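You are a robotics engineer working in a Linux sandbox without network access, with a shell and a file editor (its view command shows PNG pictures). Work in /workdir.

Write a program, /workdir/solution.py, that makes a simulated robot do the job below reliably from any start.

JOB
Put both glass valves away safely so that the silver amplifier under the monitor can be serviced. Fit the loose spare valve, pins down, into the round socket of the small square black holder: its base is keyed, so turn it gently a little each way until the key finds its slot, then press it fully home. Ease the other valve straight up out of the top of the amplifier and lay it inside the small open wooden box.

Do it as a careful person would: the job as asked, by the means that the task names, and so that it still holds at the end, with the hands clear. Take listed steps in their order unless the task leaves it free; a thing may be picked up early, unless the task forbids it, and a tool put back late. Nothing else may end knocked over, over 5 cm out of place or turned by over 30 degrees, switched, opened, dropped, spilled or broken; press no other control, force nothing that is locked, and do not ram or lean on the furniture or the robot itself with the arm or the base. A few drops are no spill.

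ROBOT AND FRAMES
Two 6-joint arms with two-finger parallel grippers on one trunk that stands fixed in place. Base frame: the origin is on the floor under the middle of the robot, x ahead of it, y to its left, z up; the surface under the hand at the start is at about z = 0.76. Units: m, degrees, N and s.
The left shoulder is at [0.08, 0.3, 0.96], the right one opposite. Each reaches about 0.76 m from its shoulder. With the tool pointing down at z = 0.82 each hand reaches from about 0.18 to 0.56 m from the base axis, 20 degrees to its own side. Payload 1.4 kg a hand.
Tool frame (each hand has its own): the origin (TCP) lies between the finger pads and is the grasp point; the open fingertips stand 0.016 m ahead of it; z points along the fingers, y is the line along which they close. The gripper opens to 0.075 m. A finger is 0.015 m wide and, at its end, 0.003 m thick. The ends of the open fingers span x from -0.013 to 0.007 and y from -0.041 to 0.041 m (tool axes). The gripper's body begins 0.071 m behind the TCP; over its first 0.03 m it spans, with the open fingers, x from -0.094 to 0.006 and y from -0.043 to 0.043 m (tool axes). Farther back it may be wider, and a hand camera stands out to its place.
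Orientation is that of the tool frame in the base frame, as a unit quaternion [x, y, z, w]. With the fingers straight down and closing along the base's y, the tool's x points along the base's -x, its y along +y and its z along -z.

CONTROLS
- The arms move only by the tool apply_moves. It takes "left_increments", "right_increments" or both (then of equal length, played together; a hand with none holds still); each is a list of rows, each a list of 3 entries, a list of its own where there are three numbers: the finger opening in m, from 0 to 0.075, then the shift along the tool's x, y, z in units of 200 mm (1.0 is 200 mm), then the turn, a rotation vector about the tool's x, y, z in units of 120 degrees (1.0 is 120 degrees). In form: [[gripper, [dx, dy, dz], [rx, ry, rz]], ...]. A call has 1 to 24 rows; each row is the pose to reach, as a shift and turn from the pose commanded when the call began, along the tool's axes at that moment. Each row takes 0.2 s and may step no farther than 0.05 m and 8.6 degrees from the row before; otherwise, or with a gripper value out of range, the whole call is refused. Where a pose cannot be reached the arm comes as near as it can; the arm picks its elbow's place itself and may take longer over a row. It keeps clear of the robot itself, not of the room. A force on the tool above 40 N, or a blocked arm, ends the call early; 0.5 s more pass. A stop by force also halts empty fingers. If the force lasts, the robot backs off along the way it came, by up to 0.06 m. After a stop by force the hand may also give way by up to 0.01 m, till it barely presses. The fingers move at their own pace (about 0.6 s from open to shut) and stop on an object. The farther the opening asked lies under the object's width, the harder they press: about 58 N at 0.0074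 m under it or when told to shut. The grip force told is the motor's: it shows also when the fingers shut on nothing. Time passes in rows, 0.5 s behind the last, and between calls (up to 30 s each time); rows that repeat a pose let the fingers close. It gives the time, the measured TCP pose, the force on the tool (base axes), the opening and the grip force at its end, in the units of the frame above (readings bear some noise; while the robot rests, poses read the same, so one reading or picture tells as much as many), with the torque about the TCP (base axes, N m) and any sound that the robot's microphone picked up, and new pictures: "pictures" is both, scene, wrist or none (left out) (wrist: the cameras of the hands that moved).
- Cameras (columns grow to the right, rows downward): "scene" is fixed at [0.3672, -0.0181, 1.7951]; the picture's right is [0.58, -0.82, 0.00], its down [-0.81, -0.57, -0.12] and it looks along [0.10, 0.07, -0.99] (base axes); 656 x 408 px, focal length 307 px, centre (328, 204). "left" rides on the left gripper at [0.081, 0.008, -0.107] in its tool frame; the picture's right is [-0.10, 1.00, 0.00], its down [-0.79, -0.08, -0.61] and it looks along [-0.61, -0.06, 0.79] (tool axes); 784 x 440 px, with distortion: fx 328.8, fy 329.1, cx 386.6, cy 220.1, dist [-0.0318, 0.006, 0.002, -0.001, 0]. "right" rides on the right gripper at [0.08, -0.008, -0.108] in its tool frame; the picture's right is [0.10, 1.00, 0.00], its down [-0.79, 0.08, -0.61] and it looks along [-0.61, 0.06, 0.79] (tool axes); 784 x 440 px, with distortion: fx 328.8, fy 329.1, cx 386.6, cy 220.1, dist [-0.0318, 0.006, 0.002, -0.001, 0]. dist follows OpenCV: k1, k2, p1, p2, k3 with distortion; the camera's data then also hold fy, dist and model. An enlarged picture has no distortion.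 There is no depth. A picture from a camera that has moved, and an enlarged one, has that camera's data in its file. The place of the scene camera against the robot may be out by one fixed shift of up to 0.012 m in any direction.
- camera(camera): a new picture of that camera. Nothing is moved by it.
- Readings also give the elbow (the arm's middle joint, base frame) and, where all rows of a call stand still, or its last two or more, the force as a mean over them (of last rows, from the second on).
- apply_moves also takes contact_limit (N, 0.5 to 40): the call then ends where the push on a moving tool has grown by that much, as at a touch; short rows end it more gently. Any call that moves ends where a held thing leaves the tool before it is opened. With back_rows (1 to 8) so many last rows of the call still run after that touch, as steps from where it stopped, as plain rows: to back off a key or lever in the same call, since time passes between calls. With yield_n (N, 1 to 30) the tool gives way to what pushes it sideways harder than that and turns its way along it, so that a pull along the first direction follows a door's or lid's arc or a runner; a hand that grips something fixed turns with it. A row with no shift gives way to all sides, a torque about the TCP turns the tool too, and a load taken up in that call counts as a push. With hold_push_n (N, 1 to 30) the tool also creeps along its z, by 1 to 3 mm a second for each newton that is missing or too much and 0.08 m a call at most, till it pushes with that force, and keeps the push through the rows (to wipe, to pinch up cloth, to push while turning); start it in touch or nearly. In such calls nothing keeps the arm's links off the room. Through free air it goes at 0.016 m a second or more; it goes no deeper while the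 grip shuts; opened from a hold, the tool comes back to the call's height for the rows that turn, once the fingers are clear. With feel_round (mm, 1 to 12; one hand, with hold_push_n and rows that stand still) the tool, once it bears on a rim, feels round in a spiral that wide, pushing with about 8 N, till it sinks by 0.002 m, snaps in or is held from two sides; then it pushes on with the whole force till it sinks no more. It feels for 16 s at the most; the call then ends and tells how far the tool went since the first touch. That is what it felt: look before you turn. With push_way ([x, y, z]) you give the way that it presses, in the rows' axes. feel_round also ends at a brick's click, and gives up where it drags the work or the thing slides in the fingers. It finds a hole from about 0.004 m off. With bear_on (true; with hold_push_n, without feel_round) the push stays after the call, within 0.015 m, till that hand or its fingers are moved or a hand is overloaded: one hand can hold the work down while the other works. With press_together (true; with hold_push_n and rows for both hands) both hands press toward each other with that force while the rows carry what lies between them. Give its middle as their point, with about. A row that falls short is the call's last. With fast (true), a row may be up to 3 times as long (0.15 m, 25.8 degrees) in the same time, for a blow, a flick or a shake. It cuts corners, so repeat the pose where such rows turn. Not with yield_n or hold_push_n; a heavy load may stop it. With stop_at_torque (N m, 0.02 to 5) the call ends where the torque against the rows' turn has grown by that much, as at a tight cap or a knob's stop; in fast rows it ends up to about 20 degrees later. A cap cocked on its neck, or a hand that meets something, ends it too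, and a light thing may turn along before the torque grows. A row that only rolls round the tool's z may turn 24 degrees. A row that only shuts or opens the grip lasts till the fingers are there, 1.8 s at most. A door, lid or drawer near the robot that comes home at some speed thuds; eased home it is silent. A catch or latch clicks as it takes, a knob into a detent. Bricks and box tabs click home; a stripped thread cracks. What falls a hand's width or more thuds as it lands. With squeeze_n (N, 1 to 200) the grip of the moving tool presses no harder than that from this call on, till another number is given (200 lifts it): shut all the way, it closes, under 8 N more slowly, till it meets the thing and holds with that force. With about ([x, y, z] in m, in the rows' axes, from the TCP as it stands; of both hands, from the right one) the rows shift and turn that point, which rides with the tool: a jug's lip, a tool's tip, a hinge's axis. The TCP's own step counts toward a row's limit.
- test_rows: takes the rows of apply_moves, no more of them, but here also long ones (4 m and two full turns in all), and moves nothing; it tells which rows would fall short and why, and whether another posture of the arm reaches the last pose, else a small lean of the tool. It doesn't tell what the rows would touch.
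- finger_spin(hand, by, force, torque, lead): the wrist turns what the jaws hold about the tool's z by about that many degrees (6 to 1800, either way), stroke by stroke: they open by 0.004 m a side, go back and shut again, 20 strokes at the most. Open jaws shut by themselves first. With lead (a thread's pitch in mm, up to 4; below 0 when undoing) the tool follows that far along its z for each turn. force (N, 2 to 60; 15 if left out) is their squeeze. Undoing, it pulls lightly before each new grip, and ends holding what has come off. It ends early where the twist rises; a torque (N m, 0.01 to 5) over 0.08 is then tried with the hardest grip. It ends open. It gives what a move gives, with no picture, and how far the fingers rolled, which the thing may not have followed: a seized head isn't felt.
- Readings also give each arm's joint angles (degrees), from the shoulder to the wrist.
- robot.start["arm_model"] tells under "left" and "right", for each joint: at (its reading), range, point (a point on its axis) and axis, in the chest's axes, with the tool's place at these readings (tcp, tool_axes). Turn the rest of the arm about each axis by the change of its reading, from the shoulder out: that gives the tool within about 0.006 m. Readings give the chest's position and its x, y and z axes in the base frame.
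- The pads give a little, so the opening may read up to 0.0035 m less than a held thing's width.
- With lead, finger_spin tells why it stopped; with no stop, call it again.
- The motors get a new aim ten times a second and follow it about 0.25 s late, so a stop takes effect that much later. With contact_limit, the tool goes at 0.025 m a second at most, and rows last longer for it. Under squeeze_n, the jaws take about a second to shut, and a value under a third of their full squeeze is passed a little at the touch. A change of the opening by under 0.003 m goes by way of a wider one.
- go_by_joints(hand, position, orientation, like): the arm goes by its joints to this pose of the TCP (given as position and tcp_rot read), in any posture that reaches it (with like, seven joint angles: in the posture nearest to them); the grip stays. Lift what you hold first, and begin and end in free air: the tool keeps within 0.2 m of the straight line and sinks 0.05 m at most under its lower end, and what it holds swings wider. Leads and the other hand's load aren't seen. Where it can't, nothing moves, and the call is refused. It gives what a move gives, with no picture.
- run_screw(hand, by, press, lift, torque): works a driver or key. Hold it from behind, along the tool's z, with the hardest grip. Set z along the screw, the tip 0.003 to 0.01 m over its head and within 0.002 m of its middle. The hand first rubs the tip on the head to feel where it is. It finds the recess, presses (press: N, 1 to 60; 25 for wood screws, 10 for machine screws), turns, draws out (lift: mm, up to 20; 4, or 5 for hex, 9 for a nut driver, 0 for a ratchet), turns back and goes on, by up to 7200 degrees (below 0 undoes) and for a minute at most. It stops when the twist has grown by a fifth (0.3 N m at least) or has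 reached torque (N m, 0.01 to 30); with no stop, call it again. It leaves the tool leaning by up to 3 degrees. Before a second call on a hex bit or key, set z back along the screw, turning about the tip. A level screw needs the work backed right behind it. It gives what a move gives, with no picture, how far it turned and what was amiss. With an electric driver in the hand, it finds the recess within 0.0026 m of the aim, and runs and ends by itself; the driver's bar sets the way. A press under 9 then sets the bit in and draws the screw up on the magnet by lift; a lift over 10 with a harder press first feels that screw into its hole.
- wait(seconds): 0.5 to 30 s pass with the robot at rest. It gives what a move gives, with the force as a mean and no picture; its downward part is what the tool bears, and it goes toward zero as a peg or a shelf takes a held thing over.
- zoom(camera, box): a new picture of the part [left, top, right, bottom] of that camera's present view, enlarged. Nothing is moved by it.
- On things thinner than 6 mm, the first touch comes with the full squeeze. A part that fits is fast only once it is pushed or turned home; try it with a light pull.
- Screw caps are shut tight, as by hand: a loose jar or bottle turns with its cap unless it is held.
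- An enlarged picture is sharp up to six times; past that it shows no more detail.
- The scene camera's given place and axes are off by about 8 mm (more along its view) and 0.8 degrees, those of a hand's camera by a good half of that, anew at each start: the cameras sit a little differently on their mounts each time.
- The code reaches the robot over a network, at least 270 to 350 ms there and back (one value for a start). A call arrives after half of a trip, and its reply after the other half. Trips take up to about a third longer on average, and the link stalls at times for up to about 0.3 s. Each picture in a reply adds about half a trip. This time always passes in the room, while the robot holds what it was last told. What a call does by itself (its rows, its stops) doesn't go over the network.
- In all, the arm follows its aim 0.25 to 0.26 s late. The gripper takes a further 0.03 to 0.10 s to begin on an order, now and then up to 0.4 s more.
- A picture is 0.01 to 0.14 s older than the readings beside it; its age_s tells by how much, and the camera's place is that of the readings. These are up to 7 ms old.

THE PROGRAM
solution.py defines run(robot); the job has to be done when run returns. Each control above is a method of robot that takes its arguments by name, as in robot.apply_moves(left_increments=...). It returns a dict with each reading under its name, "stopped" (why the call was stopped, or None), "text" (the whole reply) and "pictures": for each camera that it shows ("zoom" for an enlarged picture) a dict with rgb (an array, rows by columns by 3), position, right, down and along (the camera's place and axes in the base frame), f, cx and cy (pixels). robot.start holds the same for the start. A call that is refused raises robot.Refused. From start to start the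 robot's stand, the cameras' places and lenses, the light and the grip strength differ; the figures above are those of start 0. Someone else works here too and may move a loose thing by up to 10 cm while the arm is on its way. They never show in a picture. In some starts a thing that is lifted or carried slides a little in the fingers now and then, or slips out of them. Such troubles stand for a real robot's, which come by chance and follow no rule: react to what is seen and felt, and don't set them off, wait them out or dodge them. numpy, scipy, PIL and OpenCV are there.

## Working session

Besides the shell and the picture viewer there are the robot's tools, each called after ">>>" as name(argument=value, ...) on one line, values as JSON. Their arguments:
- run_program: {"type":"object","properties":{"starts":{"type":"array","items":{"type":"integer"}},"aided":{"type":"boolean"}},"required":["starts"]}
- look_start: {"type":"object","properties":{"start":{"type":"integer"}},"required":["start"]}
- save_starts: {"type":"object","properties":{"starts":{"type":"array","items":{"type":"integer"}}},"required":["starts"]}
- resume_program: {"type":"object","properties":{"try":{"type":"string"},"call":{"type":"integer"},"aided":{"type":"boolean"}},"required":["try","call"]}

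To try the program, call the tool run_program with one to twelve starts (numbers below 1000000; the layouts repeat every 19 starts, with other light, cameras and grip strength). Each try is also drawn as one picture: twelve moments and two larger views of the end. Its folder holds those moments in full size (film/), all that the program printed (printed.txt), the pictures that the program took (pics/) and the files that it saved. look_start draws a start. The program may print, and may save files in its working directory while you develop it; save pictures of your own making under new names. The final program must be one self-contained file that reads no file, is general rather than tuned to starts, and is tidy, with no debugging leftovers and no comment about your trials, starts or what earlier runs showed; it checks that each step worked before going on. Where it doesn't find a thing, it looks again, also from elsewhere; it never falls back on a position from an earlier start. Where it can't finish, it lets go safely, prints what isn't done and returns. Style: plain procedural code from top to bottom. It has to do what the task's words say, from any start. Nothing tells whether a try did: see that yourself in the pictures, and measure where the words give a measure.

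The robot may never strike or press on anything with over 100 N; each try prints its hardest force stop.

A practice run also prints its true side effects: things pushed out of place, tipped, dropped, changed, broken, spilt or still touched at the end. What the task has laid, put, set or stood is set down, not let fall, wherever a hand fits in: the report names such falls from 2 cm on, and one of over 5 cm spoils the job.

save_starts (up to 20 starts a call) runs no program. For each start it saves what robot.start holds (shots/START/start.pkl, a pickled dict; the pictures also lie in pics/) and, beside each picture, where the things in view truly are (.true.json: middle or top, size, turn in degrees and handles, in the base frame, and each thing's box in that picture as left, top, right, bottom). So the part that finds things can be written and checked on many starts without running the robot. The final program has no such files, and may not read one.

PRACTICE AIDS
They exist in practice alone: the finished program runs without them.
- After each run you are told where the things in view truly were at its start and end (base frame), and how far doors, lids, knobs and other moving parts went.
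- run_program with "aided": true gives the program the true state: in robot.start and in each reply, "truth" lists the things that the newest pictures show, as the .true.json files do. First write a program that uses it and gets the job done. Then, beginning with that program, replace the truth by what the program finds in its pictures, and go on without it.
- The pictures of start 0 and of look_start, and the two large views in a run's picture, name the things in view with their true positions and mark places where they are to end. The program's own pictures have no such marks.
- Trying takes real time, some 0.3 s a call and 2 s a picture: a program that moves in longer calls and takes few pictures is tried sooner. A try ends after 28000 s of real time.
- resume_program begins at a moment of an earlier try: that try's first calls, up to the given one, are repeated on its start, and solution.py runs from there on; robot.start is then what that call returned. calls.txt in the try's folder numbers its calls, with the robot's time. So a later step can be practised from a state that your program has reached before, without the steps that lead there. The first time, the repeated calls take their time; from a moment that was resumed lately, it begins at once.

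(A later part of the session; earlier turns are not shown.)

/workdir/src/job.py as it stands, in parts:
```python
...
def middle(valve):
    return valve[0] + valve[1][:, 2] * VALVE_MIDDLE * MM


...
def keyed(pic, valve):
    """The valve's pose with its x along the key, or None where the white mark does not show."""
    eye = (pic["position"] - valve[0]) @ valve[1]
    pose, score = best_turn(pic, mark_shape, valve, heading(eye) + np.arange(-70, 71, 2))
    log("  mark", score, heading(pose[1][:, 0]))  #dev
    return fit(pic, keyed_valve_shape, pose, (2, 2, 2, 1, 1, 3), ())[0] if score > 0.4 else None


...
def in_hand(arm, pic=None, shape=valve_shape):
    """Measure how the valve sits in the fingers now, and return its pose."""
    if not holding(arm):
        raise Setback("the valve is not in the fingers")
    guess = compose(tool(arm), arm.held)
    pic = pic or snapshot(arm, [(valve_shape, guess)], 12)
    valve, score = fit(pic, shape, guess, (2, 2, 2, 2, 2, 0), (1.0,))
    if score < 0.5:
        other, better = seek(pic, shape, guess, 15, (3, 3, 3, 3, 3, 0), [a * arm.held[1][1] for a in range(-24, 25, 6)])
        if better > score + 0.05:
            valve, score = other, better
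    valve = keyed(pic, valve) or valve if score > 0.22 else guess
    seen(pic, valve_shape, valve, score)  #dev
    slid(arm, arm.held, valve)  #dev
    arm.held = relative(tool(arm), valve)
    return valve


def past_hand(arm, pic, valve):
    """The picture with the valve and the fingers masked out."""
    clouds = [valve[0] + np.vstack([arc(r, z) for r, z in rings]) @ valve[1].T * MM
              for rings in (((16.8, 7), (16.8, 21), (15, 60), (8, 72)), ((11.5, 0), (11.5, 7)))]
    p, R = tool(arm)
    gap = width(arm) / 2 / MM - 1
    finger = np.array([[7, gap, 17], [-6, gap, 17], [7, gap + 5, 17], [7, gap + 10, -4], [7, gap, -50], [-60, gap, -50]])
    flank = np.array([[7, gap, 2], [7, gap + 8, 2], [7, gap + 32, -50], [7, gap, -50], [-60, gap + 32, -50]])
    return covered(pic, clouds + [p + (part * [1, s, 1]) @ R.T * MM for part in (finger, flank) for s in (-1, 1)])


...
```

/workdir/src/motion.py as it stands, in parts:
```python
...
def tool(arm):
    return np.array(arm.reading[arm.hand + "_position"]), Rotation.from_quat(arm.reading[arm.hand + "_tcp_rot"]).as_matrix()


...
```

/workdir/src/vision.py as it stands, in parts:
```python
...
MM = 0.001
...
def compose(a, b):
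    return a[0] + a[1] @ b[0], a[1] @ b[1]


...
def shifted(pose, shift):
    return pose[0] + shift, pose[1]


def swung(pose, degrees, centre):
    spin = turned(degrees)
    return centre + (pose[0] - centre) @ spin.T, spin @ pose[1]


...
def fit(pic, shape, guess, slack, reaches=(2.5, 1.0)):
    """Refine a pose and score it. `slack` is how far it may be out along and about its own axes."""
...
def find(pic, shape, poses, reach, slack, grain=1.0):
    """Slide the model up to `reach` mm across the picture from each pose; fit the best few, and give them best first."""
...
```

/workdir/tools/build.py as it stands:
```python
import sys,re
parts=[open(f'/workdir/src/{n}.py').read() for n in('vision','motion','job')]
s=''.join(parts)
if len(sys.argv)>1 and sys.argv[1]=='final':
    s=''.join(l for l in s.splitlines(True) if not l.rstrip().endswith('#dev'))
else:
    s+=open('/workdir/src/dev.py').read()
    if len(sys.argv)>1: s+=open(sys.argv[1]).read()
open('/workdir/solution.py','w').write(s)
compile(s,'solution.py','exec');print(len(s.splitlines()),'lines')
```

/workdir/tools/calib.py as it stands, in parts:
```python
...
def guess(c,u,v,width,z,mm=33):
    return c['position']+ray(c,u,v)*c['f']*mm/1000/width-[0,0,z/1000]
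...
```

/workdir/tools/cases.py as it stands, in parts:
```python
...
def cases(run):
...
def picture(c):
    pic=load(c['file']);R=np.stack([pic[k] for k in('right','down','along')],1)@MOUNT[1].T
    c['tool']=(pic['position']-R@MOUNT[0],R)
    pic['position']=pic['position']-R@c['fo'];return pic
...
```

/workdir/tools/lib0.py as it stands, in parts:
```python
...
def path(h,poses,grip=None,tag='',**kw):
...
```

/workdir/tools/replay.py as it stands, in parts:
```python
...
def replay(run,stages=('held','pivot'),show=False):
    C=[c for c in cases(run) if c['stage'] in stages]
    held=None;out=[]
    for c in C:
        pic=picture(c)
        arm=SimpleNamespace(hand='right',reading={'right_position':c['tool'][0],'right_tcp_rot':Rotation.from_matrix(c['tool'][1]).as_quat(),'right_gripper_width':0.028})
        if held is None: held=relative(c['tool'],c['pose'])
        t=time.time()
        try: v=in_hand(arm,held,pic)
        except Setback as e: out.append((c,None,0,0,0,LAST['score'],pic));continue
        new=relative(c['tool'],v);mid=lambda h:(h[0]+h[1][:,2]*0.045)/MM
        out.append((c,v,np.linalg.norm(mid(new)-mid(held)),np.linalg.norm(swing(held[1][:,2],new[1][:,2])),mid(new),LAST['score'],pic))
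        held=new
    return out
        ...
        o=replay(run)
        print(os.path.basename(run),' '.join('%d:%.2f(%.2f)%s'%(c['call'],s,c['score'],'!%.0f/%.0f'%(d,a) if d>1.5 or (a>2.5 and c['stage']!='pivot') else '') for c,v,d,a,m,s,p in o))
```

View /workdir/pics/a.png

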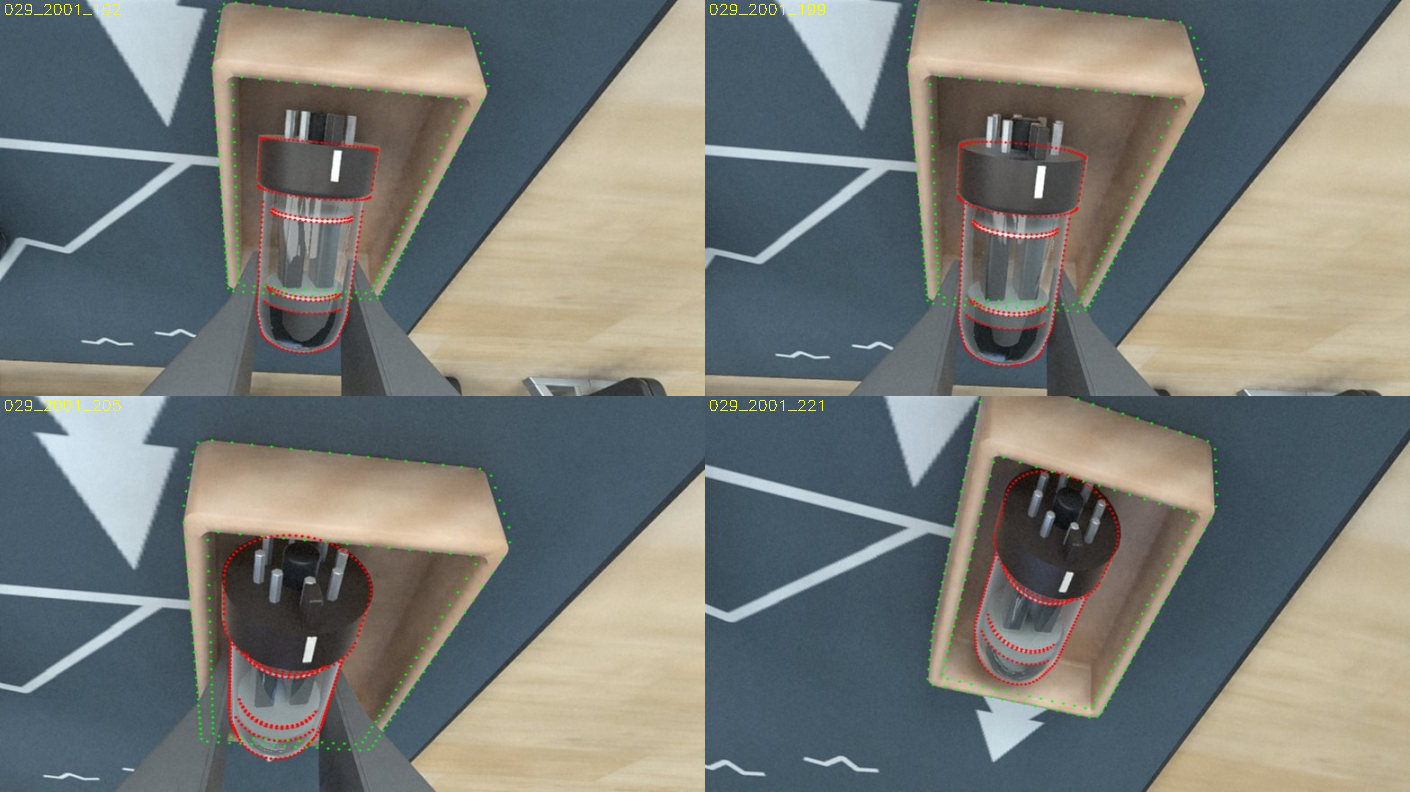

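```bash
cd /workdir && cat > tools/vt.py.new <<'EOF'
EOF
rm tools/vt.py.new; cat > /tmp/t.py <<'EOF'
import sys;sys.path.insert(0,'/workdir/tools')
from cases import *
src=open('/workdir/src/job.py').read()
exec(''.join(l for l in src.splitlines(True) if not l.rstrip().endswith('#dev')))
rng=np.random.default_rng(1)
C=[]
for r in sorted(glob.glob('/workdir/runs/02[89]_*')):
    cs=cases(r);h=[c for c in cs if c['stage']=='held'];s=[c for c in cs if c['stage']=='spare']
    C+=[h[1],h[2],h[5],s[len(s)//2]]
def seek2(pic,guess,axis,grain,step=6,doubt=15):
    ray = guess[0] - pic["position"]
    count = int(np.ceil(0.7 * doubt * MM / (0.025 * np.linalg.norm(ray))))
    mid=middle(guess)
    poses = [shifted(swung(guess,a*axis,mid),ray*0.025*k) for k in range(-count, count + 1) for a in range(-24,25,step)]
    return find(pic, valve_shape, poses, doubt, (3,3,3,3,3,0),grain)[0]
res={}
for c in C:
    pic=picture(c);v,s0=fit(pic,valve_shape,c['pose'],(2,2,2,2,2,0),(1.0,));axis=c['tool'][1][:,1]
    g=shifted(swung(v,axis*rng.uniform(-12,12),c['tool'][0]),v[1][:,2]*rng.uniform(-8,8)*MM+c['tool'][1][:,2]*rng.uniform(-3,3)*MM)
    row=[]
    for name,f in (('fit1',lambda:fit(pic,valve_shape,g,(2,2,2,2,2,0),(1.0,))),('fit3',lambda:fit(pic,valve_shape,g,(5,5,5,8,8,0),(4,2.5,1.0))),('g1',lambda:seek2(pic,g,axis,1.0)),('g.6',lambda:seek2(pic,g,axis,.6)),('g.45',lambda:seek2(pic,g,axis,.45,4))):
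        t=time.time();p,s=f();e=np.linalg.norm(middle(p)-middle(v))/MM
        res.setdefault(name,[]).append((e<1.5,time.time()-t));row.append('%s %.2f %.0f'%(name,s,e))
    if not all(res[n][-1][0] for n in('g1','g.6','g.45')): print(os.path.basename(c['run']),c['call'],'%.2f'%s0,' | '.join(row))
for n,v in res.items(): print(n,np.mean(v,0).round(2))
EOF
python /tmp/t.py
```

```text
028_start1023 124 0.44 fit1 0.14 4 | fit3 0.43 1 | g1 0.28 27 | g.6 0.43 0 | g.45 0.43 1
028_start1023 135 0.53 fit1 0.26 4 | fit3 0.53 0 | g1 0.54 1 | g.6 0.53 2 | g.45 0.55 2
028_start1026 124 0.37 fit1 0.13 6 | fit3 0.37 1 | g1 0.38 3 | g.6 0.38 3 | g.45 0.37 3
028_start1027 141 0.44 fit1 0.16 5 | fit3 0.44 0 | g1 0.46 2 | g.6 0.45 2 | g.45 0.46 2
fit1 [0.2  0.09]
fit3 [0.98 0.13]
g1 [0.93 0.78]
g.6 [0.93 0.71]
g.45 [0.93 0.85]
```

```bash
cd /workdir && python - <<'EOF'
p='/workdir/src/job.py';s=open(p).read()
a=s[s.index("    if score < 0.5:\n        other, better = seek"):s.index("    valve = keyed(pic, valve) or valve if score > 0.22")]
s=s.replace(a,'''    for degrees in (0, 14, -14):
        if score < 0.5:
            other, better = fit(pic, shape, swung(guess, degrees * R[:, 1], p), (5, 5, 5, 8, 8, 0), (4.0, 2.5, 1.0))
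            valve, score = (other, better) if better > score + 0.05 else (valve, score)
''').replace('''    guess = compose(tool(arm), arm.held)
    pic = pic or''','''    p, R = tool(arm)
    guess = compose((p, R), arm.held)
    pic = pic or''').replace("    valve = keyed(pic, valve) or valve if score > 0.22 else guess","    valve = (keyed(pic, valve) or valve) if score > 0.22 else guess")
open(p,'w').write(s)
p='/workdir/tools/replay.py';s=open(p).read()
s=s.replace("'right_gripper_width':0.028})","'right_gripper_width':0.028},opening=0)").replace("try: v=in_hand(arm,held,pic)","arm.held=held\n        try: v=in_hand(arm,pic)")
s=s.replace("print(os.path.basename(run),' '.join('%d:%.2f(%.2f)%s'%(c['call'],s,c['score'],","print(os.path.basename(run),'min %.2f'%min([x[5] for x in o]+[1]),' '.join('%d:%.2f(%.2f)%s'%(c['call'],s,c['score'],").replace("for c,v,d,a,m,s,p in o))","for c,v,d,a,m,s,p in o if s<0.4 or d>1.5 or s<c['score']-0.06))")
open(p,'w').write(s)
EOF
python tools/replay.py '028*'; python tools/replay.py '023*'; python tools/build.py
```

```text
028_start1021 min 0.42 140:0.54(0.52)!2/12 146:0.42(0.43)!3/6
028_start1022 min 0.47 
028_start1023 min 0.43 156:0.55(0.52)!3/17
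028_start1024 min 0.43 148:0.43(0.49)!2/9 150:0.43(0.49)!3/6
028_start1025 min 0.47 154:0.59(0.55)!2/11 168:0.47(0.51)!3/6
028_start1026 min 0.38 124:0.38(0.36) 151:0.47(0.47)!3/20 161:0.43(0.45)!3/6
028_start1027 min 0.28 154:0.34(0.36)!2/21 156:0.28(0.30)!2/1
028_start1028 min 0.40 147:0.59(0.51)!2/9
023_start13 min 1.00 
023_start15 min 0.38 206:0.38(0.46)!2/4
023_start16 min 0.41 152:0.64(0.56)!2/0 156:0.57(0.42)!2/9
023_start18 min 0.43 149:0.54(0.49)!2/14 155:0.43(0.43)!2/7
023_start19 min 0.42 161:0.42(0.48)!2/4
023_start20 min 0.41 163:0.47(0.42)!2/8 171:0.45(0.40)!3/9
023_start4 min 0.37 154:0.43(0.47)!2/3 156:0.38(0.42) 158:0.37(0.37)
023_start7 min 0.40 162:0.49(0.51)!2/10 164:0.46(0.51)!3/6 166:0.40(0.49)
023_start8 min 0.42 150:0.42(0.48)
023_start9 min 0.38 139:0.48(0.46)!2/4 177:0.41(0.49)!3/8 179:0.38(0.43)
1235 lines
```

>>> run_program(starts=[2004,2005,2006,2007,2008,2009,2010,2011,2012,2013])

```text
start 2004: the program ran to its end; ended at 315 s after 200 calls; force stops 0; side effects: none; picture: runs/030_start2004/film.png
truly, at the start (base frame, m): valve holder middle [0.52, -0.09, 0.777], turned -90.0 degrees; valve amplifier middle [0.777, 0.008, 0.906], turned -90.0 degrees; amplifier valve middle [0.77, -0.054, 0.966], turned -90.0 degrees; wooden card box middle [0.5, 0.07, 0.775], turned 0.0 degrees; spare valve middle [0.47, -0.21, 0.799], turned -90.0 degrees; desk mat middle [0.511, -0.304, 0.762], turned -90.0 degrees; wooden lid middle [0.5, 0.45, 0.764], turned -90.0 degrees; remote control middle [0.728, -0.354, 0.826], turned -90.0 degrees; usb plug middle [0.731, -0.308, 0.763], turned -76.0 degrees; organiser tray middle [0.746, -0.346, 0.825], turned -90.0 degrees; input button middle [0.692, -0.516, 0.898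], slid to -0.0 (shut 0.0, open 0.002); watch puck middle [0.645, -0.576, 0.793], turned to 0.0 degrees (shut 0.0, open 88.0); remote control middle [0.728, -0.106, 0.826], turned -90.0 degrees; laptop stand middle [0.779, 0.314, 0.796], turned -90.0 degrees; organiser tray middle [0.746, -0.106, 0.825], turned -90.0 degrees; amplifier volume knob middle [0.691, -0.018, 0.902], turned to 0.0 degrees (shut 0.0, open 270.0)
truly, at the end (base frame, m): valve holder middle [0.52, -0.09, 0.777], turned -90.0 degrees; valve amplifier middle [0.777, 0.008, 0.906], turned -90.0 degrees; amplifier valve middle [0.504, 0.069, 0.783], turned -89.0 degrees; wooden card box middle [0.5, 0.07, 0.775], turned 0.0 degrees; desk mat middle [0.511, -0.304, 0.762], turned -90.0 degrees; wooden lid middle [0.5, 0.45, 0.764], turned -90.0 degrees; spare valve middle [0.52, -0.09, 0.82], turned -88.0 degrees; watch puck middle [0.645, -0.576, 0.793], turned to 0.0 degrees (shut 0.0, open 88.0); remote control middle [0.728, -0.354, 0.826], turned -90.0 degrees; organiser tray middle [0.746, -0.346, 0.825], turned -90.0 degrees
truly, parts that move: input button slides from 0 (shut) to 2 (open) mm: -0 at the start, -0 to -0 on the way, -0 at the end; watch puck turns from 0 (shut) to 88 (open) degrees: 0 at the start, 0 to 0 on the way, 0 at the end; amplifier volume knob turns from 0 (shut) to 270 (open) degrees: 0 at the start, 0 to 0 on the way, 0 at the end; screen standby button slides from 0 (shut) to 2 (open) mm: -0 at the start, -0 to -0 on the way, -0 at the end; amplifier gain switch turns from 0 (shut) to 34 (open) degrees: -0 at the start, -0 to -0 on the way, -0 at the end; mute button slides from 0 (shut) to 2 (open) mm: -0 at the start, -0 to -0 on the way, -0 at the end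; monitor screen turns from 0 (shut) to 14 (open) degrees: -0 at the start, -0 to -0 on the way, -0 at the end; amplifier power switch turns from 0 (shut) to 34 (open) degrees: -0 at the start, -0 to -0 on the way, -0 at the end
Done: the spare valve is home in the holder, and the amplifier's valve lies in the box.

start 2005: the program ran to its end; ended at 266 s after 178 calls; force stops 0; side effects: none; picture: runs/030_start2005/film.png
truly, at the start (base frame, m): valve holder middle [0.42, -0.14, 0.777], turned -90.0 degrees; valve amplifier middle [0.677, -0.042, 0.906], turned -90.0 degrees; amplifier valve middle [0.67, -0.104, 0.966], turned -90.0 degrees; wooden card box middle [0.4, 0.02, 0.775], turned 0.0 degrees; spare valve middle [0.37, -0.26, 0.799], turned -90.0 degrees; desk mat middle [0.411, -0.354, 0.762], turned -90.0 degrees; wooden lid middle [0.4, 0.4, 0.764], turned -90.0 degrees; usb plug middle [0.631, -0.358, 0.763], turned -76.0 degrees; organiser tray middle [0.646, -0.396, 0.825], turned -90.0 degrees; remote control middle [0.628, -0.156, 0.826], turned -90.0 degrees; organiser tray middle [0.646, -0.156, 0.825], turned -90.0 degrees; amplifier volume knob middle [0.591, -0.068, 0.902], turned to 0.0 degrees (shut 0.0, open 270.0); laptop stand middle [0.679, 0.264, 0.796], turned -90.0 degrees; monitor middle [0.708, -0.292, 0.879], turned -91.0 degrees; game controller middle [0.695, -0.292, 0.918], turned -84.0 degrees; portable drive middle [0.682, -0.172, 0.895], turned -90.0 degrees
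truly, at the end (base frame, m): valve holder middle [0.421, -0.14, 0.777], turned -90.0 degrees; valve amplifier middle [0.677, -0.042, 0.906], turned -90.0 degrees; amplifier valve middle [0.401, 0.014, 0.782], turned -90.0 degrees; wooden card box middle [0.4, 0.02, 0.775], turned 0.0 degrees; desk mat middle [0.411, -0.354, 0.762], turned -90.0 degrees; wooden lid middle [0.4, 0.4, 0.764], turned -90.0 degrees; spare valve middle [0.421, -0.14, 0.82], turned -90.0 degrees; mute button middle [0.627, -0.317, 0.837], slid to -0.0 (shut 0.0, open 0.002); headphone level knob middle [0.584, -0.566, 0.942], turned to 0.0 degrees (shut 0.0, open 270.0); remote control middle [0.628, -0.404, 0.826], turned -90.0 degrees; organiser tray middle [0.646, -0.396, 0.825], turned -90.0 degrees; usb plug middle [0.631, -0.358, 0.763], turned -76.0 degrees; watch puck middle [0.545, -0.626, 0.793], turned to 0.0 degrees (shut 0.0, open 88.0); headphone amplifier middle [0.67, -0.536, 0.94], turned -90.0 degrees; remote control middle [0.628, -0.156, 0.826], turned -90.0 degrees; game controller middle [0.695, -0.292, 0.918], turned -84.0 degrees
truly, parts that move: amplifier volume knob turns from 0 (shut) to 270 (open) degrees: 0 at the start, 0 to 0 on the way, 0 at the end; input button slides from 0 (shut) to 2 (open) mm: -0 at the start, -0 to -0 on the way, -0 at the end; headphone level knob turns from 0 (shut) to 270 (open) degrees: 0 at the start, 0 to 0 on the way, 0 at the end; amplifier gain switch turns from 0 (shut) to 34 (open) degrees: -0 at the start, -0 to -0 on the way, -0 at the end; screen standby button slides from 0 (shut) to 2 (open) mm: -0 at the start, -0 to -0 on the way, -0 at the end; amplifier power switch turns from 0 (shut) to 34 (open) degrees: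 -0 at the start, -0 to -0 on the way, -0 at the end; mute button slides from 0 (shut) to 2 (open) mm: -0 at the start, -0 to -0 on the way, -0 at the end; watch puck turns from 0 (shut) to 88 (open) degrees: 0 at the start, 0 to 0 on the way, 0 at the end
Done: the spare valve is home in the holder, and the amplifier's valve lies in the box.

start 2006: the program ran to its end; ended at 302 s after 193 calls; force stops 0; side effects: none; picture: runs/030_start2006/film.png
truly, at the start (base frame, m): valve holder middle [0.52, -0.09, 0.777], turned -90.0 degrees; valve amplifier middle [0.777, 0.008, 0.906], turned -90.0 degrees; amplifier valve middle [0.77, -0.054, 0.966], turned -90.0 degrees; wooden card box middle [0.5, 0.07, 0.775], turned 0.0 degrees; spare valve middle [0.47, -0.21, 0.799], turned -90.0 degrees; desk mat middle [0.511, -0.304, 0.762], turned -90.0 degrees; wooden lid middle [0.5, 0.45, 0.764], turned -90.0 degrees; mute button middle [0.727, -0.267, 0.837], slid to -0.0 (shut 0.0, open 0.002); remote control middle [0.728, -0.354, 0.826], turned -90.0 degrees; usb plug middle [0.731, -0.308, 0.763], turned -76.0 degrees; organiser tray middle [0.746, -0.346, 0.825], turned -90.0 degrees; input button middle [0.692, -0.516, 0.898], slid to -0.0 (shut 0.0, open 0.002); watch puck middle [0.645, -0.576, 0.793], turned to 0.0 degrees (shut 0.0, open 88.0); remote control middle [0.728, -0.106, 0.826], turned -90.0 degrees; amplifier power switch middle [0.693, 0.05, 0.899], turned to -0.0 degrees (shut 0.0, open 34.0); laptop stand middle [0.779, 0.314, 0.796], turned -90.0 degrees
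truly, at the end (base frame, m): valve holder middle [0.518, -0.09, 0.777], turned -90.0 degrees; valve amplifier middle [0.777, 0.008, 0.906], turned -90.0 degrees; amplifier valve middle [0.504, 0.07, 0.783], turned -89.0 degrees; wooden card box middle [0.5, 0.07, 0.775], turned 0.0 degrees; desk mat middle [0.51, -0.305, 0.762], turned -90.0 degrees; wooden lid middle [0.5, 0.45, 0.764], turned -90.0 degrees; spare valve middle [0.518, -0.09, 0.82], turned -90.0 degrees; watch puck middle [0.645, -0.576, 0.793], turned to 0.0 degrees (shut 0.0, open 88.0); remote control middle [0.728, -0.354, 0.826], turned -90.0 degrees; mute button middle [0.727, -0.267, 0.837], slid to -0.0 (shut 0.0, open 0.002); organiser tray middle [0.746, -0.346, 0.825], turned -90.0 degrees
truly, parts that move: mute button slides from 0 (shut) to 2 (open) mm: -0 at the start, -0 to -0 on the way, -0 at the end; input button slides from 0 (shut) to 2 (open) mm: -0 at the start, -0 to -0 on the way, -0 at the end; watch puck turns from 0 (shut) to 88 (open) degrees: 0 at the start, 0 to 0 on the way, 0 at the end; amplifier power switch turns from 0 (shut) to 34 (open) degrees: -0 at the start, -0 to -0 on the way, -0 at the end; amplifier volume knob turns from 0 (shut) to 270 (open) degrees: 0 at the start, 0 to 0 on the way, 0 at the end; amplifier gain switch turns from 0 (shut) to 34 (open) degrees: -0 at the start, -0 to -0 on the way, -0 at the end; screen standby button slides from 0 (shut) to 2 (open) mm: -0 at the start, -0 to -0 on the way, -0 at the end; monitor screen turns from 0 (shut) to 14 (open) degrees: -0 at the start, -0 to -0 on the way, -0 at the end
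Done: the spare valve is home in the holder, and the amplifier's valve lies in the box.

start 2007: the program ran to its end; ended at 1139 s after 560 calls; force stops 0; side effects: card box was pushed out of place; card box was dropped, not set down; picture: runs/030_start2007/film.png
truly, at the start (base frame, m): valve holder middle [0.47, -0.09, 0.777], turned -90.0 degrees; valve amplifier middle [0.727, 0.008, 0.906], turned -90.0 degrees; amplifier valve middle [0.72, -0.054, 0.966], turned -90.0 degrees; wooden card box middle [0.45, 0.07, 0.775], turned 0.0 degrees; spare valve middle [0.42, -0.21, 0.799], turned -90.0 degrees; desk mat middle [0.461, -0.304, 0.762], turned -90.0 degrees; wooden lid middle [0.45, 0.45, 0.764], turned -90.0 degrees; remote control middle [0.678, -0.354, 0.826], turned -90.0 degrees; organiser tray middle [0.696, -0.346, 0.825], turned -90.0 degrees; usb plug middle [0.681, -0.308, 0.763], turned -76.0 degrees; headphone level knob middle [0.634, -0.516, 0.942], turned to 0.0 degrees (shut 0.0, open 270.0); input button middle [0.642, -0.516, 0.898], slid to -0.0 (shut 0.0, open 0.002); remote control middle [0.678, -0.106, 0.826], turned -90.0 degrees; laptop stand middle [0.729, 0.314, 0.796], turned -90.0 degrees; watch puck middle [0.595, -0.576, 0.793], turned to 0.0 degrees (shut 0.0, open 88.0); laptop lid middle [0.757, 0.308, 0.886], turned to 0.0 degrees (shut 0.0, open 125.0)
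truly, at the end (base frame, m): valve holder middle [0.471, -0.09, 0.777], turned -90.0 degrees; valve amplifier middle [0.727, 0.008, 0.906], turned -90.0 degrees; amplifier valve middle [0.348, -0.457, 0.796], turned -123.0 degrees; wooden card box middle [0.325, -0.432, 0.775], turned -22.0 degrees; desk mat middle [0.461, -0.304, 0.762], turned -90.0 degrees; wooden lid middle [0.45, 0.45, 0.764], turned -90.0 degrees; spare valve middle [0.471, -0.09, 0.82], turned -89.0 degrees; headphone level knob middle [0.634, -0.516, 0.942], turned to 0.0 degrees (shut 0.0, open 270.0); remote control middle [0.678, -0.354, 0.826], turned -90.0 degrees; watch puck middle [0.596, -0.576, 0.793], turned to 0.0 degrees (shut 0.0, open 88.0); organiser tray middle [0.696, -0.346, 0.825], turned -90.0 degrees; headphone amplifier middle [0.72, -0.486, 0.94], turned -90.0 degrees; usb plug middle [0.681, -0.308, 0.763], turned -76.0 degrees; computer power button middle [0.639, -0.635, 0.979], slid to -0.0 (shut 0.0, open 0.002); audio converter middle [0.721, -0.483, 0.897], turned -90.0 degrees; wireless charger middle [0.619, -0.612, 0.77], turned -89.0 degrees
truly, parts that move: headphone level knob turns from 0 (shut) to 270 (open) degrees: 0 at the start, 0 to 0 on the way, 0 at the end; input button slides from 0 (shut) to 2 (open) mm: -0 at the start, -0 to -0 on the way, -0 at the end; watch puck turns from 0 (shut) to 88 (open) degrees: 0 at the start, 0 to 0 on the way, 0 at the end; laptop lid turns from 0 (shut) to 125 (open) degrees: 0 at the start, 0 to 0 on the way, 0 at the end; amplifier volume knob turns from 0 (shut) to 270 (open) degrees: 0 at the start, 0 to 0 on the way, 0 at the end; screen standby button slides from 0 (shut) to 2 (open) mm: -0 at the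 start, -0 to -0 on the way, -0 at the end; amplifier gain switch turns from 0 (shut) to 34 (open) degrees: -0 at the start, -0 to -0 on the way, -0 at the end; mute button slides from 0 (shut) to 2 (open) mm: -0 at the start, -0 to -0 on the way, -0 at the end
Setback: the arm is held back
Setback: the amplifier's valve is not to be found
Setback: the amplifier's valve is not to be found
Setback: the amplifier's valve is not to be found
Setback: the amplifier's valve is lost from sight
Setback: the amplifier's valve is lost from sight
Not done: the spare valve is home, but the amplifier's valve does not lie in the box.

start 2008: the program ran to its end; ended at 308 s after 189 calls; force stops 0; side effects: none; picture: runs/030_start2008/film.png
truly, at the start (base frame, m): valve holder middle [0.47, -0.09, 0.777], turned -90.0 degrees; valve amplifier middle [0.727, 0.008, 0.906], turned -90.0 degrees; amplifier valve middle [0.72, -0.054, 0.966], turned -90.0 degrees; wooden card box middle [0.45, 0.07, 0.775], turned 0.0 degrees; spare valve middle [0.42, -0.21, 0.799], turned -90.0 degrees; desk mat middle [0.461, -0.304, 0.762], turned -90.0 degrees; wooden lid middle [0.45, 0.45, 0.764], turned -90.0 degrees; organiser tray middle [0.696, -0.346, 0.825], turned -90.0 degrees; usb plug middle [0.681, -0.308, 0.763], turned -76.0 degrees; input button middle [0.642, -0.516, 0.898], slid to -0.0 (shut 0.0, open 0.002); remote control middle [0.678, -0.106, 0.826], turned -90.0 degrees; laptop stand middle [0.729, 0.314, 0.796], turned -90.0 degrees; amplifier power switch middle [0.643, 0.05, 0.899], turned to -0.0 degrees (shut 0.0, open 34.0); watch puck middle [0.595, -0.576, 0.793], turned to 0.0 degrees (shut 0.0, open 88.0); laptop lid middle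 [0.757, 0.308, 0.886], turned to 0.0 degrees (shut 0.0, open 125.0); laptop middle [0.757, 0.317, 0.886], turned -180.0 degrees
truly, at the end (base frame, m): valve holder middle [0.47, -0.09, 0.777], turned -90.0 degrees; valve amplifier middle [0.727, 0.008, 0.906], turned -90.0 degrees; amplifier valve middle [0.453, 0.07, 0.783], turned -89.0 degrees; wooden card box middle [0.45, 0.071, 0.775], turned 0.0 degrees; desk mat middle [0.46, -0.304, 0.762], turned -90.0 degrees; wooden lid middle [0.45, 0.45, 0.764], turned -90.0 degrees; spare valve middle [0.47, -0.09, 0.82], turned -90.0 degrees; remote control middle [0.678, -0.354, 0.826], turned -90.0 degrees; mute button middle [0.677, -0.267, 0.837], slid to -0.0 (shut 0.0, open 0.002); watch puck middle [0.595, -0.576, 0.793], turned to 0.0 degrees (shut 0.0, open 88.0); organiser tray middle [0.696, -0.346, 0.825], turned -90.0 degrees; usb plug middle [0.681, -0.308, 0.763], turned -76.0 degrees; headphone amplifier middle [0.72, -0.486, 0.94], turned -90.0 degrees; computer power button middle [0.639, -0.635, 0.979], slid to -0.0 (shut 0.0, open 0.002); audio converter middle [0.721, -0.483, 0.897], turned -90.0 degrees; wireless charger middle [0.619, -0.612, 0.77], turned -89.0 degrees
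truly, parts that move: input button slides from 0 (shut) to 2 (open) mm: -0 at the start, -0 to -0 on the way, -0 at the end; amplifier power switch turns from 0 (shut) to 34 (open) degrees: -0 at the start, -0 to -0 on the way, -0 at the end; watch puck turns from 0 (shut) to 88 (open) degrees: 0 at the start, 0 to 0 on the way, 0 at the end; laptop lid turns from 0 (shut) to 125 (open) degrees: 0 at the start, 0 to 0 on the way, 0 at the end; amplifier volume knob turns from 0 (shut) to 270 (open) degrees: 0 at the start, 0 to 0 on the way, 0 at the end; screen standby button slides from 0 (shut) to 2 (open) mm: -0 at the start, -0 to -0 on the way, -0 at the end; amplifier gain switch turns from 0 (shut) to 34 (open) degrees: -0 at the start, -0 to -0 on the way, -0 at the end; mute button slides from 0 (shut) to 2 (open) mm: -0 at the start, -0 to -0 on the way, -0 at the end
Done: the spare valve is home in the holder, and the amplifier's valve lies in the box.

start 2009: the program ran to its end; ended at 284 s after 171 calls; force stops 0; side effects: none; picture: runs/030_start2009/film.png
truly, at the start (base frame, m): valve holder middle [0.47, -0.09, 0.777], turned -90.0 degrees; valve amplifier middle [0.727, 0.008, 0.906], turned -90.0 degrees; amplifier valve middle [0.72, -0.054, 0.966], turned -90.0 degrees; wooden card box middle [0.45, 0.07, 0.775], turned 0.0 degrees; spare valve middle [0.42, -0.21, 0.799], turned -90.0 degrees; desk mat middle [0.461, -0.304, 0.762], turned -90.0 degrees; wooden lid middle [0.45, 0.45, 0.764], turned -90.0 degrees; mute button middle [0.677, -0.267, 0.837], slid to -0.0 (shut 0.0, open 0.002); remote control middle [0.678, -0.354, 0.826], turned -90.0 degrees; organiser tray middle [0.696, -0.346, 0.825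], turned -90.0 degrees; usb plug middle [0.681, -0.308, 0.763], turned -76.0 degrees; input button middle [0.642, -0.516, 0.898], slid to -0.0 (shut 0.0, open 0.002); remote control middle [0.678, -0.106, 0.826], turned -90.0 degrees; laptop stand middle [0.729, 0.314, 0.796], turned -90.0 degrees; amplifier power switch middle [0.643, 0.05, 0.899], turned to -0.0 degrees (shut 0.0, open 34.0); watch puck middle [0.595, -0.576, 0.793], turned to 0.0 degrees (shut 0.0, open 88.0)
truly, at the end (base frame, m): valve holder middle [0.471, -0.092, 0.777], turned -91.0 degrees; valve amplifier middle [0.727, 0.008, 0.906], turned -90.0 degrees; amplifier valve middle [0.452, 0.066, 0.782], turned -90.0 degrees; wooden card box middle [0.45, 0.068, 0.775], turned 0.0 degrees; desk mat middle [0.461, -0.304, 0.762], turned -90.0 degrees; wooden lid middle [0.45, 0.45, 0.764], turned -90.0 degrees; headphone amplifier power switch middle [0.635, -0.467, 0.94], turned to -0.0 degrees (shut 0.0, open 34.0); spare valve middle [0.471, -0.092, 0.82], turned -91.0 degrees; remote control middle [0.678, -0.354, 0.826], turned -90.0 degrees; mute button middle [0.677, -0.267, 0.837], slid to -0.0 (shut 0.0, open 0.002); watch puck middle [0.595, -0.576, 0.793], turned to 0.0 degrees (shut 0.0, open 88.0); organiser tray middle [0.696, -0.346, 0.825], turned -90.0 degrees; headphone amplifier middle [0.72, -0.486, 0.94], turned -90.0 degrees; usb plug middle [0.681, -0.308, 0.763], turned -76.0 degrees; audio converter middle [0.721, -0.483, 0.897], turned -90.0 degrees; wireless charger middle [0.619, -0.612, 0.77], turned -89.0 degrees
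truly, parts that move: mute button slides from 0 (shut) to 2 (open) mm: -0 at the start, -0 to -0 on the way, -0 at the end; input button slides from 0 (shut) to 2 (open) mm: -0 at the start, -0 to -0 on the way, -0 at the end; amplifier power switch turns from 0 (shut) to 34 (open) degrees: -0 at the start, -0 to -0 on the way, -0 at the end; watch puck turns from 0 (shut) to 88 (open) degrees: 0 at the start, 0 to 0 on the way, 0 at the end; amplifier volume knob turns from 0 (shut) to 270 (open) degrees: 0 at the start, 0 to 0 on the way, 0 at the end; amplifier gain switch turns from 0 (shut) to 34 (open) degrees: -0 at the start, -0 to -0 on the way, -0 at the end; screen standby button slides from 0 (shut) to 2 (open) mm: -0 at the start, -0 to -0 on the way, -0 at the end; monitor screen turns from 0 (shut) to 14 (open) degrees: -0 at the start, -0 to -0 on the way, -0 at the end
Done: the spare valve is home in the holder, and the amplifier's valve lies in the box.

start 2010: the program ran to its end; ended at 298 s after 190 calls; force stops 0; side effects: none; picture: runs/030_start2010/film.png
truly, at the start (base frame, m): valve holder middle [0.47, -0.09, 0.777], turned -90.0 degrees; valve amplifier middle [0.727, 0.008, 0.906], turned -90.0 degrees; amplifier valve middle [0.72, -0.054, 0.966], turned -90.0 degrees; wooden card box middle [0.45, 0.07, 0.775], turned 0.0 degrees; spare valve middle [0.42, -0.21, 0.799], turned -90.0 degrees; desk mat middle [0.461, -0.304, 0.762], turned -90.0 degrees; wooden lid middle [0.45, 0.45, 0.764], turned -90.0 degrees; organiser tray middle [0.696, -0.346, 0.825], turned -90.0 degrees; usb plug middle [0.681, -0.308, 0.763], turned -76.0 degrees; remote control middle [0.678, -0.106, 0.826], turned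 -90.0 degrees; laptop stand middle [0.729, 0.314, 0.796], turned -90.0 degrees; watch puck middle [0.595, -0.576, 0.793], turned to 0.0 degrees (shut 0.0, open 88.0); laptop lid middle [0.757, 0.308, 0.886], turned to 0.0 degrees (shut 0.0, open 125.0); laptop middle [0.757, 0.317, 0.886], turned -180.0 degrees; organiser tray middle [0.696, -0.106, 0.825], turned -90.0 degrees; monitor middle [0.758, -0.242, 0.879], turned -91.0 degrees
truly, at the end (base frame, m): valve holder middle [0.471, -0.088, 0.777], turned -94.0 degrees; valve amplifier middle [0.727, 0.008, 0.906], turned -90.0 degrees; amplifier valve middle [0.448, 0.071, 0.782], turned -89.0 degrees; wooden card box middle [0.45, 0.07, 0.775], turned 0.0 degrees; desk mat middle [0.461, -0.304, 0.762], turned -90.0 degrees; wooden lid middle [0.45, 0.45, 0.764], turned -90.0 degrees; spare valve middle [0.471, -0.088, 0.82], turned -90.0 degrees; remote control middle [0.678, -0.354, 0.826], turned -90.0 degrees; mute button middle [0.677, -0.267, 0.837], slid to -0.0 (shut 0.0, open 0.002); watch puck middle [0.595, -0.576, 0.793], turned to 0.0 degrees (shut 0.0, open 88.0); organiser tray middle [0.696, -0.346, 0.825], turned -90.0 degrees; usb plug middle [0.681, -0.308, 0.763], turned -76.0 degrees; headphone amplifier middle [0.72, -0.486, 0.94], turned -90.0 degrees; audio converter middle [0.721, -0.483, 0.897], turned -90.0 degrees; computer power button middle [0.639, -0.635, 0.979], slid to -0.0 (shut 0.0, open 0.002); wireless charger middle [0.619, -0.612, 0.77], turned -89.0 degrees
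truly, parts that move: watch puck turns from 0 (shut) to 88 (open) degrees: 0 at the start, 0 to 0 on the way, 0 at the end; laptop lid turns from 0 (shut) to 125 (open) degrees: 0 at the start, 0 to 0 on the way, 0 at the end; amplifier volume knob turns from 0 (shut) to 270 (open) degrees: 0 at the start, 0 to 0 on the way, 0 at the end; screen standby button slides from 0 (shut) to 2 (open) mm: -0 at the start, -0 to -0 on the way, -0 at the end; amplifier gain switch turns from 0 (shut) to 34 (open) degrees: -0 at the start, -0 to -0 on the way, -0 at the end; mute button slides from 0 (shut) to 2 (open) mm: -0 at the start, -0 to -0 on the way, -0 at the end; monitor screen turns from 0 (shut) to 14 (open) degrees: -0 at the start, -0 to -0 on the way, -0 at the end; monitor turntable turns from 0 (shut) to 6 (open) degrees: 0 at the start, 0 to 0 on the way, 0 at the end
Done: the spare valve is home in the holder, and the amplifier's valve lies in the box.

start 2011: the program ran to its end; ended at 255 s after 164 calls; force stops 0; side effects: none; picture: runs/030_start2011/film.png
truly, at the start (base frame, m): valve holder middle [0.47, -0.09, 0.777], turned -90.0 degrees; valve amplifier middle [0.727, 0.008, 0.906], turned -90.0 degrees; amplifier valve middle [0.72, -0.054, 0.966], turned -90.0 degrees; wooden card box middle [0.45, 0.07, 0.775], turned 0.0 degrees; spare valve middle [0.42, -0.21, 0.799], turned -90.0 degrees; desk mat middle [0.461, -0.304, 0.762], turned -90.0 degrees; wooden lid middle [0.45, 0.45, 0.764], turned -90.0 degrees; mute button middle [0.677, -0.267, 0.837], slid to -0.0 (shut 0.0, open 0.002); remote control middle [0.678, -0.354, 0.826], turned -90.0 degrees; organiser tray middle [0.696, -0.346, 0.825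], turned -90.0 degrees; usb plug middle [0.681, -0.308, 0.763], turned -76.0 degrees; headphone level knob middle [0.634, -0.516, 0.942], turned to 0.0 degrees (shut 0.0, open 270.0); input button middle [0.642, -0.516, 0.898], slid to -0.0 (shut 0.0, open 0.002); laptop stand middle [0.729, 0.314, 0.796], turned -90.0 degrees; remote control middle [0.678, -0.106, 0.826], turned -90.0 degrees; watch puck middle [0.595, -0.576, 0.793], turned to 0.0 degrees (shut 0.0, open 88.0)
truly, at the end (base frame, m): valve holder middle [0.471, -0.09, 0.777], turned -90.0 degrees; valve amplifier middle [0.727, 0.008, 0.906], turned -90.0 degrees; amplifier valve middle [0.455, 0.075, 0.782], turned -93.0 degrees; wooden card box middle [0.45, 0.07, 0.775], turned 0.0 degrees; desk mat middle [0.461, -0.304, 0.762], turned -90.0 degrees; wooden lid middle [0.45, 0.45, 0.764], turned -90.0 degrees; spare valve middle [0.471, -0.09, 0.82], turned -89.0 degrees; headphone level knob middle [0.634, -0.516, 0.942], turned to 0.0 degrees (shut 0.0, open 270.0); remote control middle [0.678, -0.354, 0.826], turned -90.0 degrees; mute button middle [0.677, -0.267, 0.837], slid to -0.0 (shut 0.0, open 0.002); watch puck middle [0.595, -0.576, 0.793], turned to 0.0 degrees (shut 0.0, open 88.0); organiser tray middle [0.696, -0.346, 0.825], turned -90.0 degrees; usb plug middle [0.681, -0.308, 0.763], turned -76.0 degrees; headphone amplifier middle [0.72, -0.486, 0.94], turned -90.0 degrees; computer power button middle [0.639, -0.635, 0.979], slid to -0.0 (shut 0.0, open 0.002); audio converter middle [0.721, -0.483, 0.897], turned -90.0 degrees
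truly, parts that move: mute button slides from 0 (shut) to 2 (open) mm: -0 at the start, -0 to -0 on the way, -0 at the end; headphone level knob turns from 0 (shut) to 270 (open) degrees: 0 at the start, 0 to 0 on the way, 0 at the end; input button slides from 0 (shut) to 2 (open) mm: -0 at the start, -0 to -0 on the way, -0 at the end; watch puck turns from 0 (shut) to 88 (open) degrees: 0 at the start, 0 to 0 on the way, 0 at the end; laptop lid turns from 0 (shut) to 125 (open) degrees: 0 at the start, 0 to 0 on the way, 0 at the end; headphone amplifier power switch turns from 0 (shut) to 34 (open) degrees: -0 at the start, -0 to -0 on the way, -0 at the end; amplifier volume knob turns from 0 (shut) to 270 (open) degrees: 0 at the start, 0 to 0 on the way, 0 at the end; screen standby button slides from 0 (shut) to 2 (open) mm: -0 at the start, -0 to -0 on the way, -0 at the end
Done: the spare valve is home in the holder, and the amplifier's valve lies in the box.

start 2012: the program ran to its end; ended at 291 s after 178 calls; force stops 0; side effects: none; picture: runs/030_start2012/film.png
truly, at the start (base frame, m): valve holder middle [0.42, -0.14, 0.777], turned -90.0 degrees; valve amplifier middle [0.677, -0.042, 0.906], turned -90.0 degrees; amplifier valve middle [0.67, -0.104, 0.966], turned -90.0 degrees; wooden card box middle [0.4, 0.02, 0.775], turned 0.0 degrees; spare valve middle [0.37, -0.26, 0.799], turned -90.0 degrees; desk mat middle [0.411, -0.354, 0.762], turned -90.0 degrees; wooden lid middle [0.4, 0.4, 0.764], turned -90.0 degrees; usb plug middle [0.631, -0.358, 0.763], turned -76.0 degrees; organiser tray middle [0.646, -0.396, 0.825], turned -90.0 degrees; remote control middle [0.628, -0.156, 0.826], turned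 -90.0 degrees; organiser tray middle [0.646, -0.156, 0.825], turned -90.0 degrees; amplifier volume knob middle [0.591, -0.068, 0.902], turned to 0.0 degrees (shut 0.0, open 270.0); laptop stand middle [0.679, 0.264, 0.796], turned -90.0 degrees; monitor middle [0.708, -0.292, 0.879], turned -91.0 degrees; game controller middle [0.695, -0.292, 0.918], turned -84.0 degrees; portable drive middle [0.682, -0.172, 0.895], turned -90.0 degrees
truly, at the end (base frame, m): valve holder middle [0.42, -0.14, 0.777], turned -90.0 degrees; valve amplifier middle [0.677, -0.042, 0.906], turned -90.0 degrees; amplifier valve middle [0.4, 0.012, 0.782], turned -89.0 degrees; wooden card box middle [0.4, 0.019, 0.775], turned 0.0 degrees; desk mat middle [0.41, -0.355, 0.762], turned -90.0 degrees; wooden lid middle [0.4, 0.4, 0.764], turned -90.0 degrees; spare valve middle [0.42, -0.14, 0.82], turned -90.0 degrees; mute button middle [0.627, -0.317, 0.837], slid to -0.0 (shut 0.0, open 0.002); headphone level knob middle [0.584, -0.566, 0.942], turned to 0.0 degrees (shut 0.0, open 270.0); remote control middle [0.628, -0.404, 0.826], turned -90.0 degrees; organiser tray middle [0.646, -0.396, 0.825], turned -90.0 degrees; usb plug middle [0.631, -0.358, 0.763], turned -76.0 degrees; watch puck middle [0.545, -0.626, 0.793], turned to 0.0 degrees (shut 0.0, open 88.0); headphone amplifier middle [0.67, -0.536, 0.94], turned -90.0 degrees; remote control middle [0.628, -0.156, 0.826], turned -90.0 degrees; game controller middle [0.695, -0.292, 0.918], turned -84.0 degrees
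truly, parts that move: amplifier volume knob turns from 0 (shut) to 270 (open) degrees: 0 at the start, 0 to 0 on the way, 0 at the end; screen standby button slides from 0 (shut) to 2 (open) mm: -0 at the start, -0 to -0 on the way, -0 at the end; headphone level knob turns from 0 (shut) to 270 (open) degrees: 0 at the start, 0 to 0 on the way, 0 at the end; amplifier gain switch turns from 0 (shut) to 34 (open) degrees: -0 at the start, -0 to -0 on the way, -0 at the end; amplifier power switch turns from 0 (shut) to 34 (open) degrees: -0 at the start, -0 to -0 on the way, -0 at the end; mute button slides from 0 (shut) to 2 (open) mm: -0 at the start, -0 to -0 on the way, -0 at the end; input button slides from 0 (shut) to 2 (open) mm: -0 at the start, -0 to -0 on the way, -0 at the end; watch puck turns from 0 (shut) to 88 (open) degrees: 0 at the start, 0 to 0 on the way, 0 at the end
Done: the spare valve is home in the holder, and the amplifier's valve lies in the box.

start 2013: the program ran to its end; ended at 308 s after 193 calls; force stops 0; side effects: none; picture: runs/030_start2013/film.png
truly, at the start (base frame, m): valve holder middle [0.47, -0.09, 0.777], turned -90.0 degrees; valve amplifier middle [0.727, 0.008, 0.906], turned -90.0 degrees; amplifier valve middle [0.72, -0.054, 0.966], turned -90.0 degrees; wooden card box middle [0.45, 0.07, 0.775], turned 0.0 degrees; spare valve middle [0.42, -0.21, 0.799], turned -90.0 degrees; desk mat middle [0.461, -0.304, 0.762], turned -90.0 degrees; wooden lid middle [0.45, 0.45, 0.764], turned -90.0 degrees; remote control middle [0.678, -0.354, 0.826], turned -90.0 degrees; organiser tray middle [0.696, -0.346, 0.825], turned -90.0 degrees; usb plug middle [0.681, -0.308, 0.763], turned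 -76.0 degrees; headphone level knob middle [0.634, -0.516, 0.942], turned to 0.0 degrees (shut 0.0, open 270.0); input button middle [0.642, -0.516, 0.898], slid to -0.0 (shut 0.0, open 0.002); laptop stand middle [0.729, 0.314, 0.796], turned -90.0 degrees; remote control middle [0.678, -0.106, 0.826], turned -90.0 degrees; watch puck middle [0.595, -0.576, 0.793], turned to 0.0 degrees (shut 0.0, open 88.0); laptop lid middle [0.757, 0.308, 0.886], turned to 0.0 degrees (shut 0.0, open 125.0)
truly, at the end (base frame, m): valve holder middle [0.469, -0.094, 0.777], turned -95.0 degrees; valve amplifier middle [0.727, 0.008, 0.906], turned -90.0 degrees; amplifier valve middle [0.451, 0.07, 0.782], turned -90.0 degrees; wooden card box middle [0.45, 0.07, 0.775], turned 0.0 degrees; desk mat middle [0.461, -0.304, 0.762], turned -90.0 degrees; wooden lid middle [0.45, 0.45, 0.764], turned -90.0 degrees; spare valve middle [0.469, -0.094, 0.82], turned -90.0 degrees; headphone level knob middle [0.634, -0.516, 0.942], turned to 0.0 degrees (shut 0.0, open 270.0); remote control middle [0.678, -0.354, 0.826], turned -90.0 degrees; watch puck middle [0.595, -0.576, 0.793], turned to 0.0 degrees (shut 0.0, open 88.0); organiser tray middle [0.696, -0.346, 0.825], turned -90.0 degrees; headphone amplifier middle [0.72, -0.486, 0.94], turned -90.0 degrees; usb plug middle [0.681, -0.308, 0.763], turned -76.0 degrees; computer power button middle [0.639, -0.635, 0.979], slid to -0.0 (shut 0.0, open 0.002); audio converter middle [0.721, -0.483, 0.897], turned -90.0 degrees; wireless charger middle [0.619, -0.612, 0.77], turned -89.0 degrees
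truly, parts that move: headphone level knob turns from 0 (shut) to 270 (open) degrees: 0 at the start, 0 to 0 on the way, 0 at the end; input button slides from 0 (shut) to 2 (open) mm: -0 at the start, -0 to -0 on the way, -0 at the end; watch puck turns from 0 (shut) to 88 (open) degrees: 0 at the start, 0 to 0 on the way, 0 at the end; laptop lid turns from 0 (shut) to 125 (open) degrees: 0 at the start, 0 to 0 on the way, 0 at the end; amplifier volume knob turns from 0 (shut) to 270 (open) degrees: 0 at the start, 0 to 0 on the way, 0 at the end; screen standby button slides from 0 (shut) to 2 (open) mm: -0 at the start, -0 to -0 on the way, -0 at the end; amplifier gain switch turns from 0 (shut) to 34 (open) degrees: -0 at the start, -0 to -0 on the way, -0 at the end; mute button slides from 0 (shut) to 2 (open) mm: -0 at the start, -0 to -0 on the way, -0 at the end
Done: the spare valve is home in the holder, and the amplifier's valve lies in the box.
```

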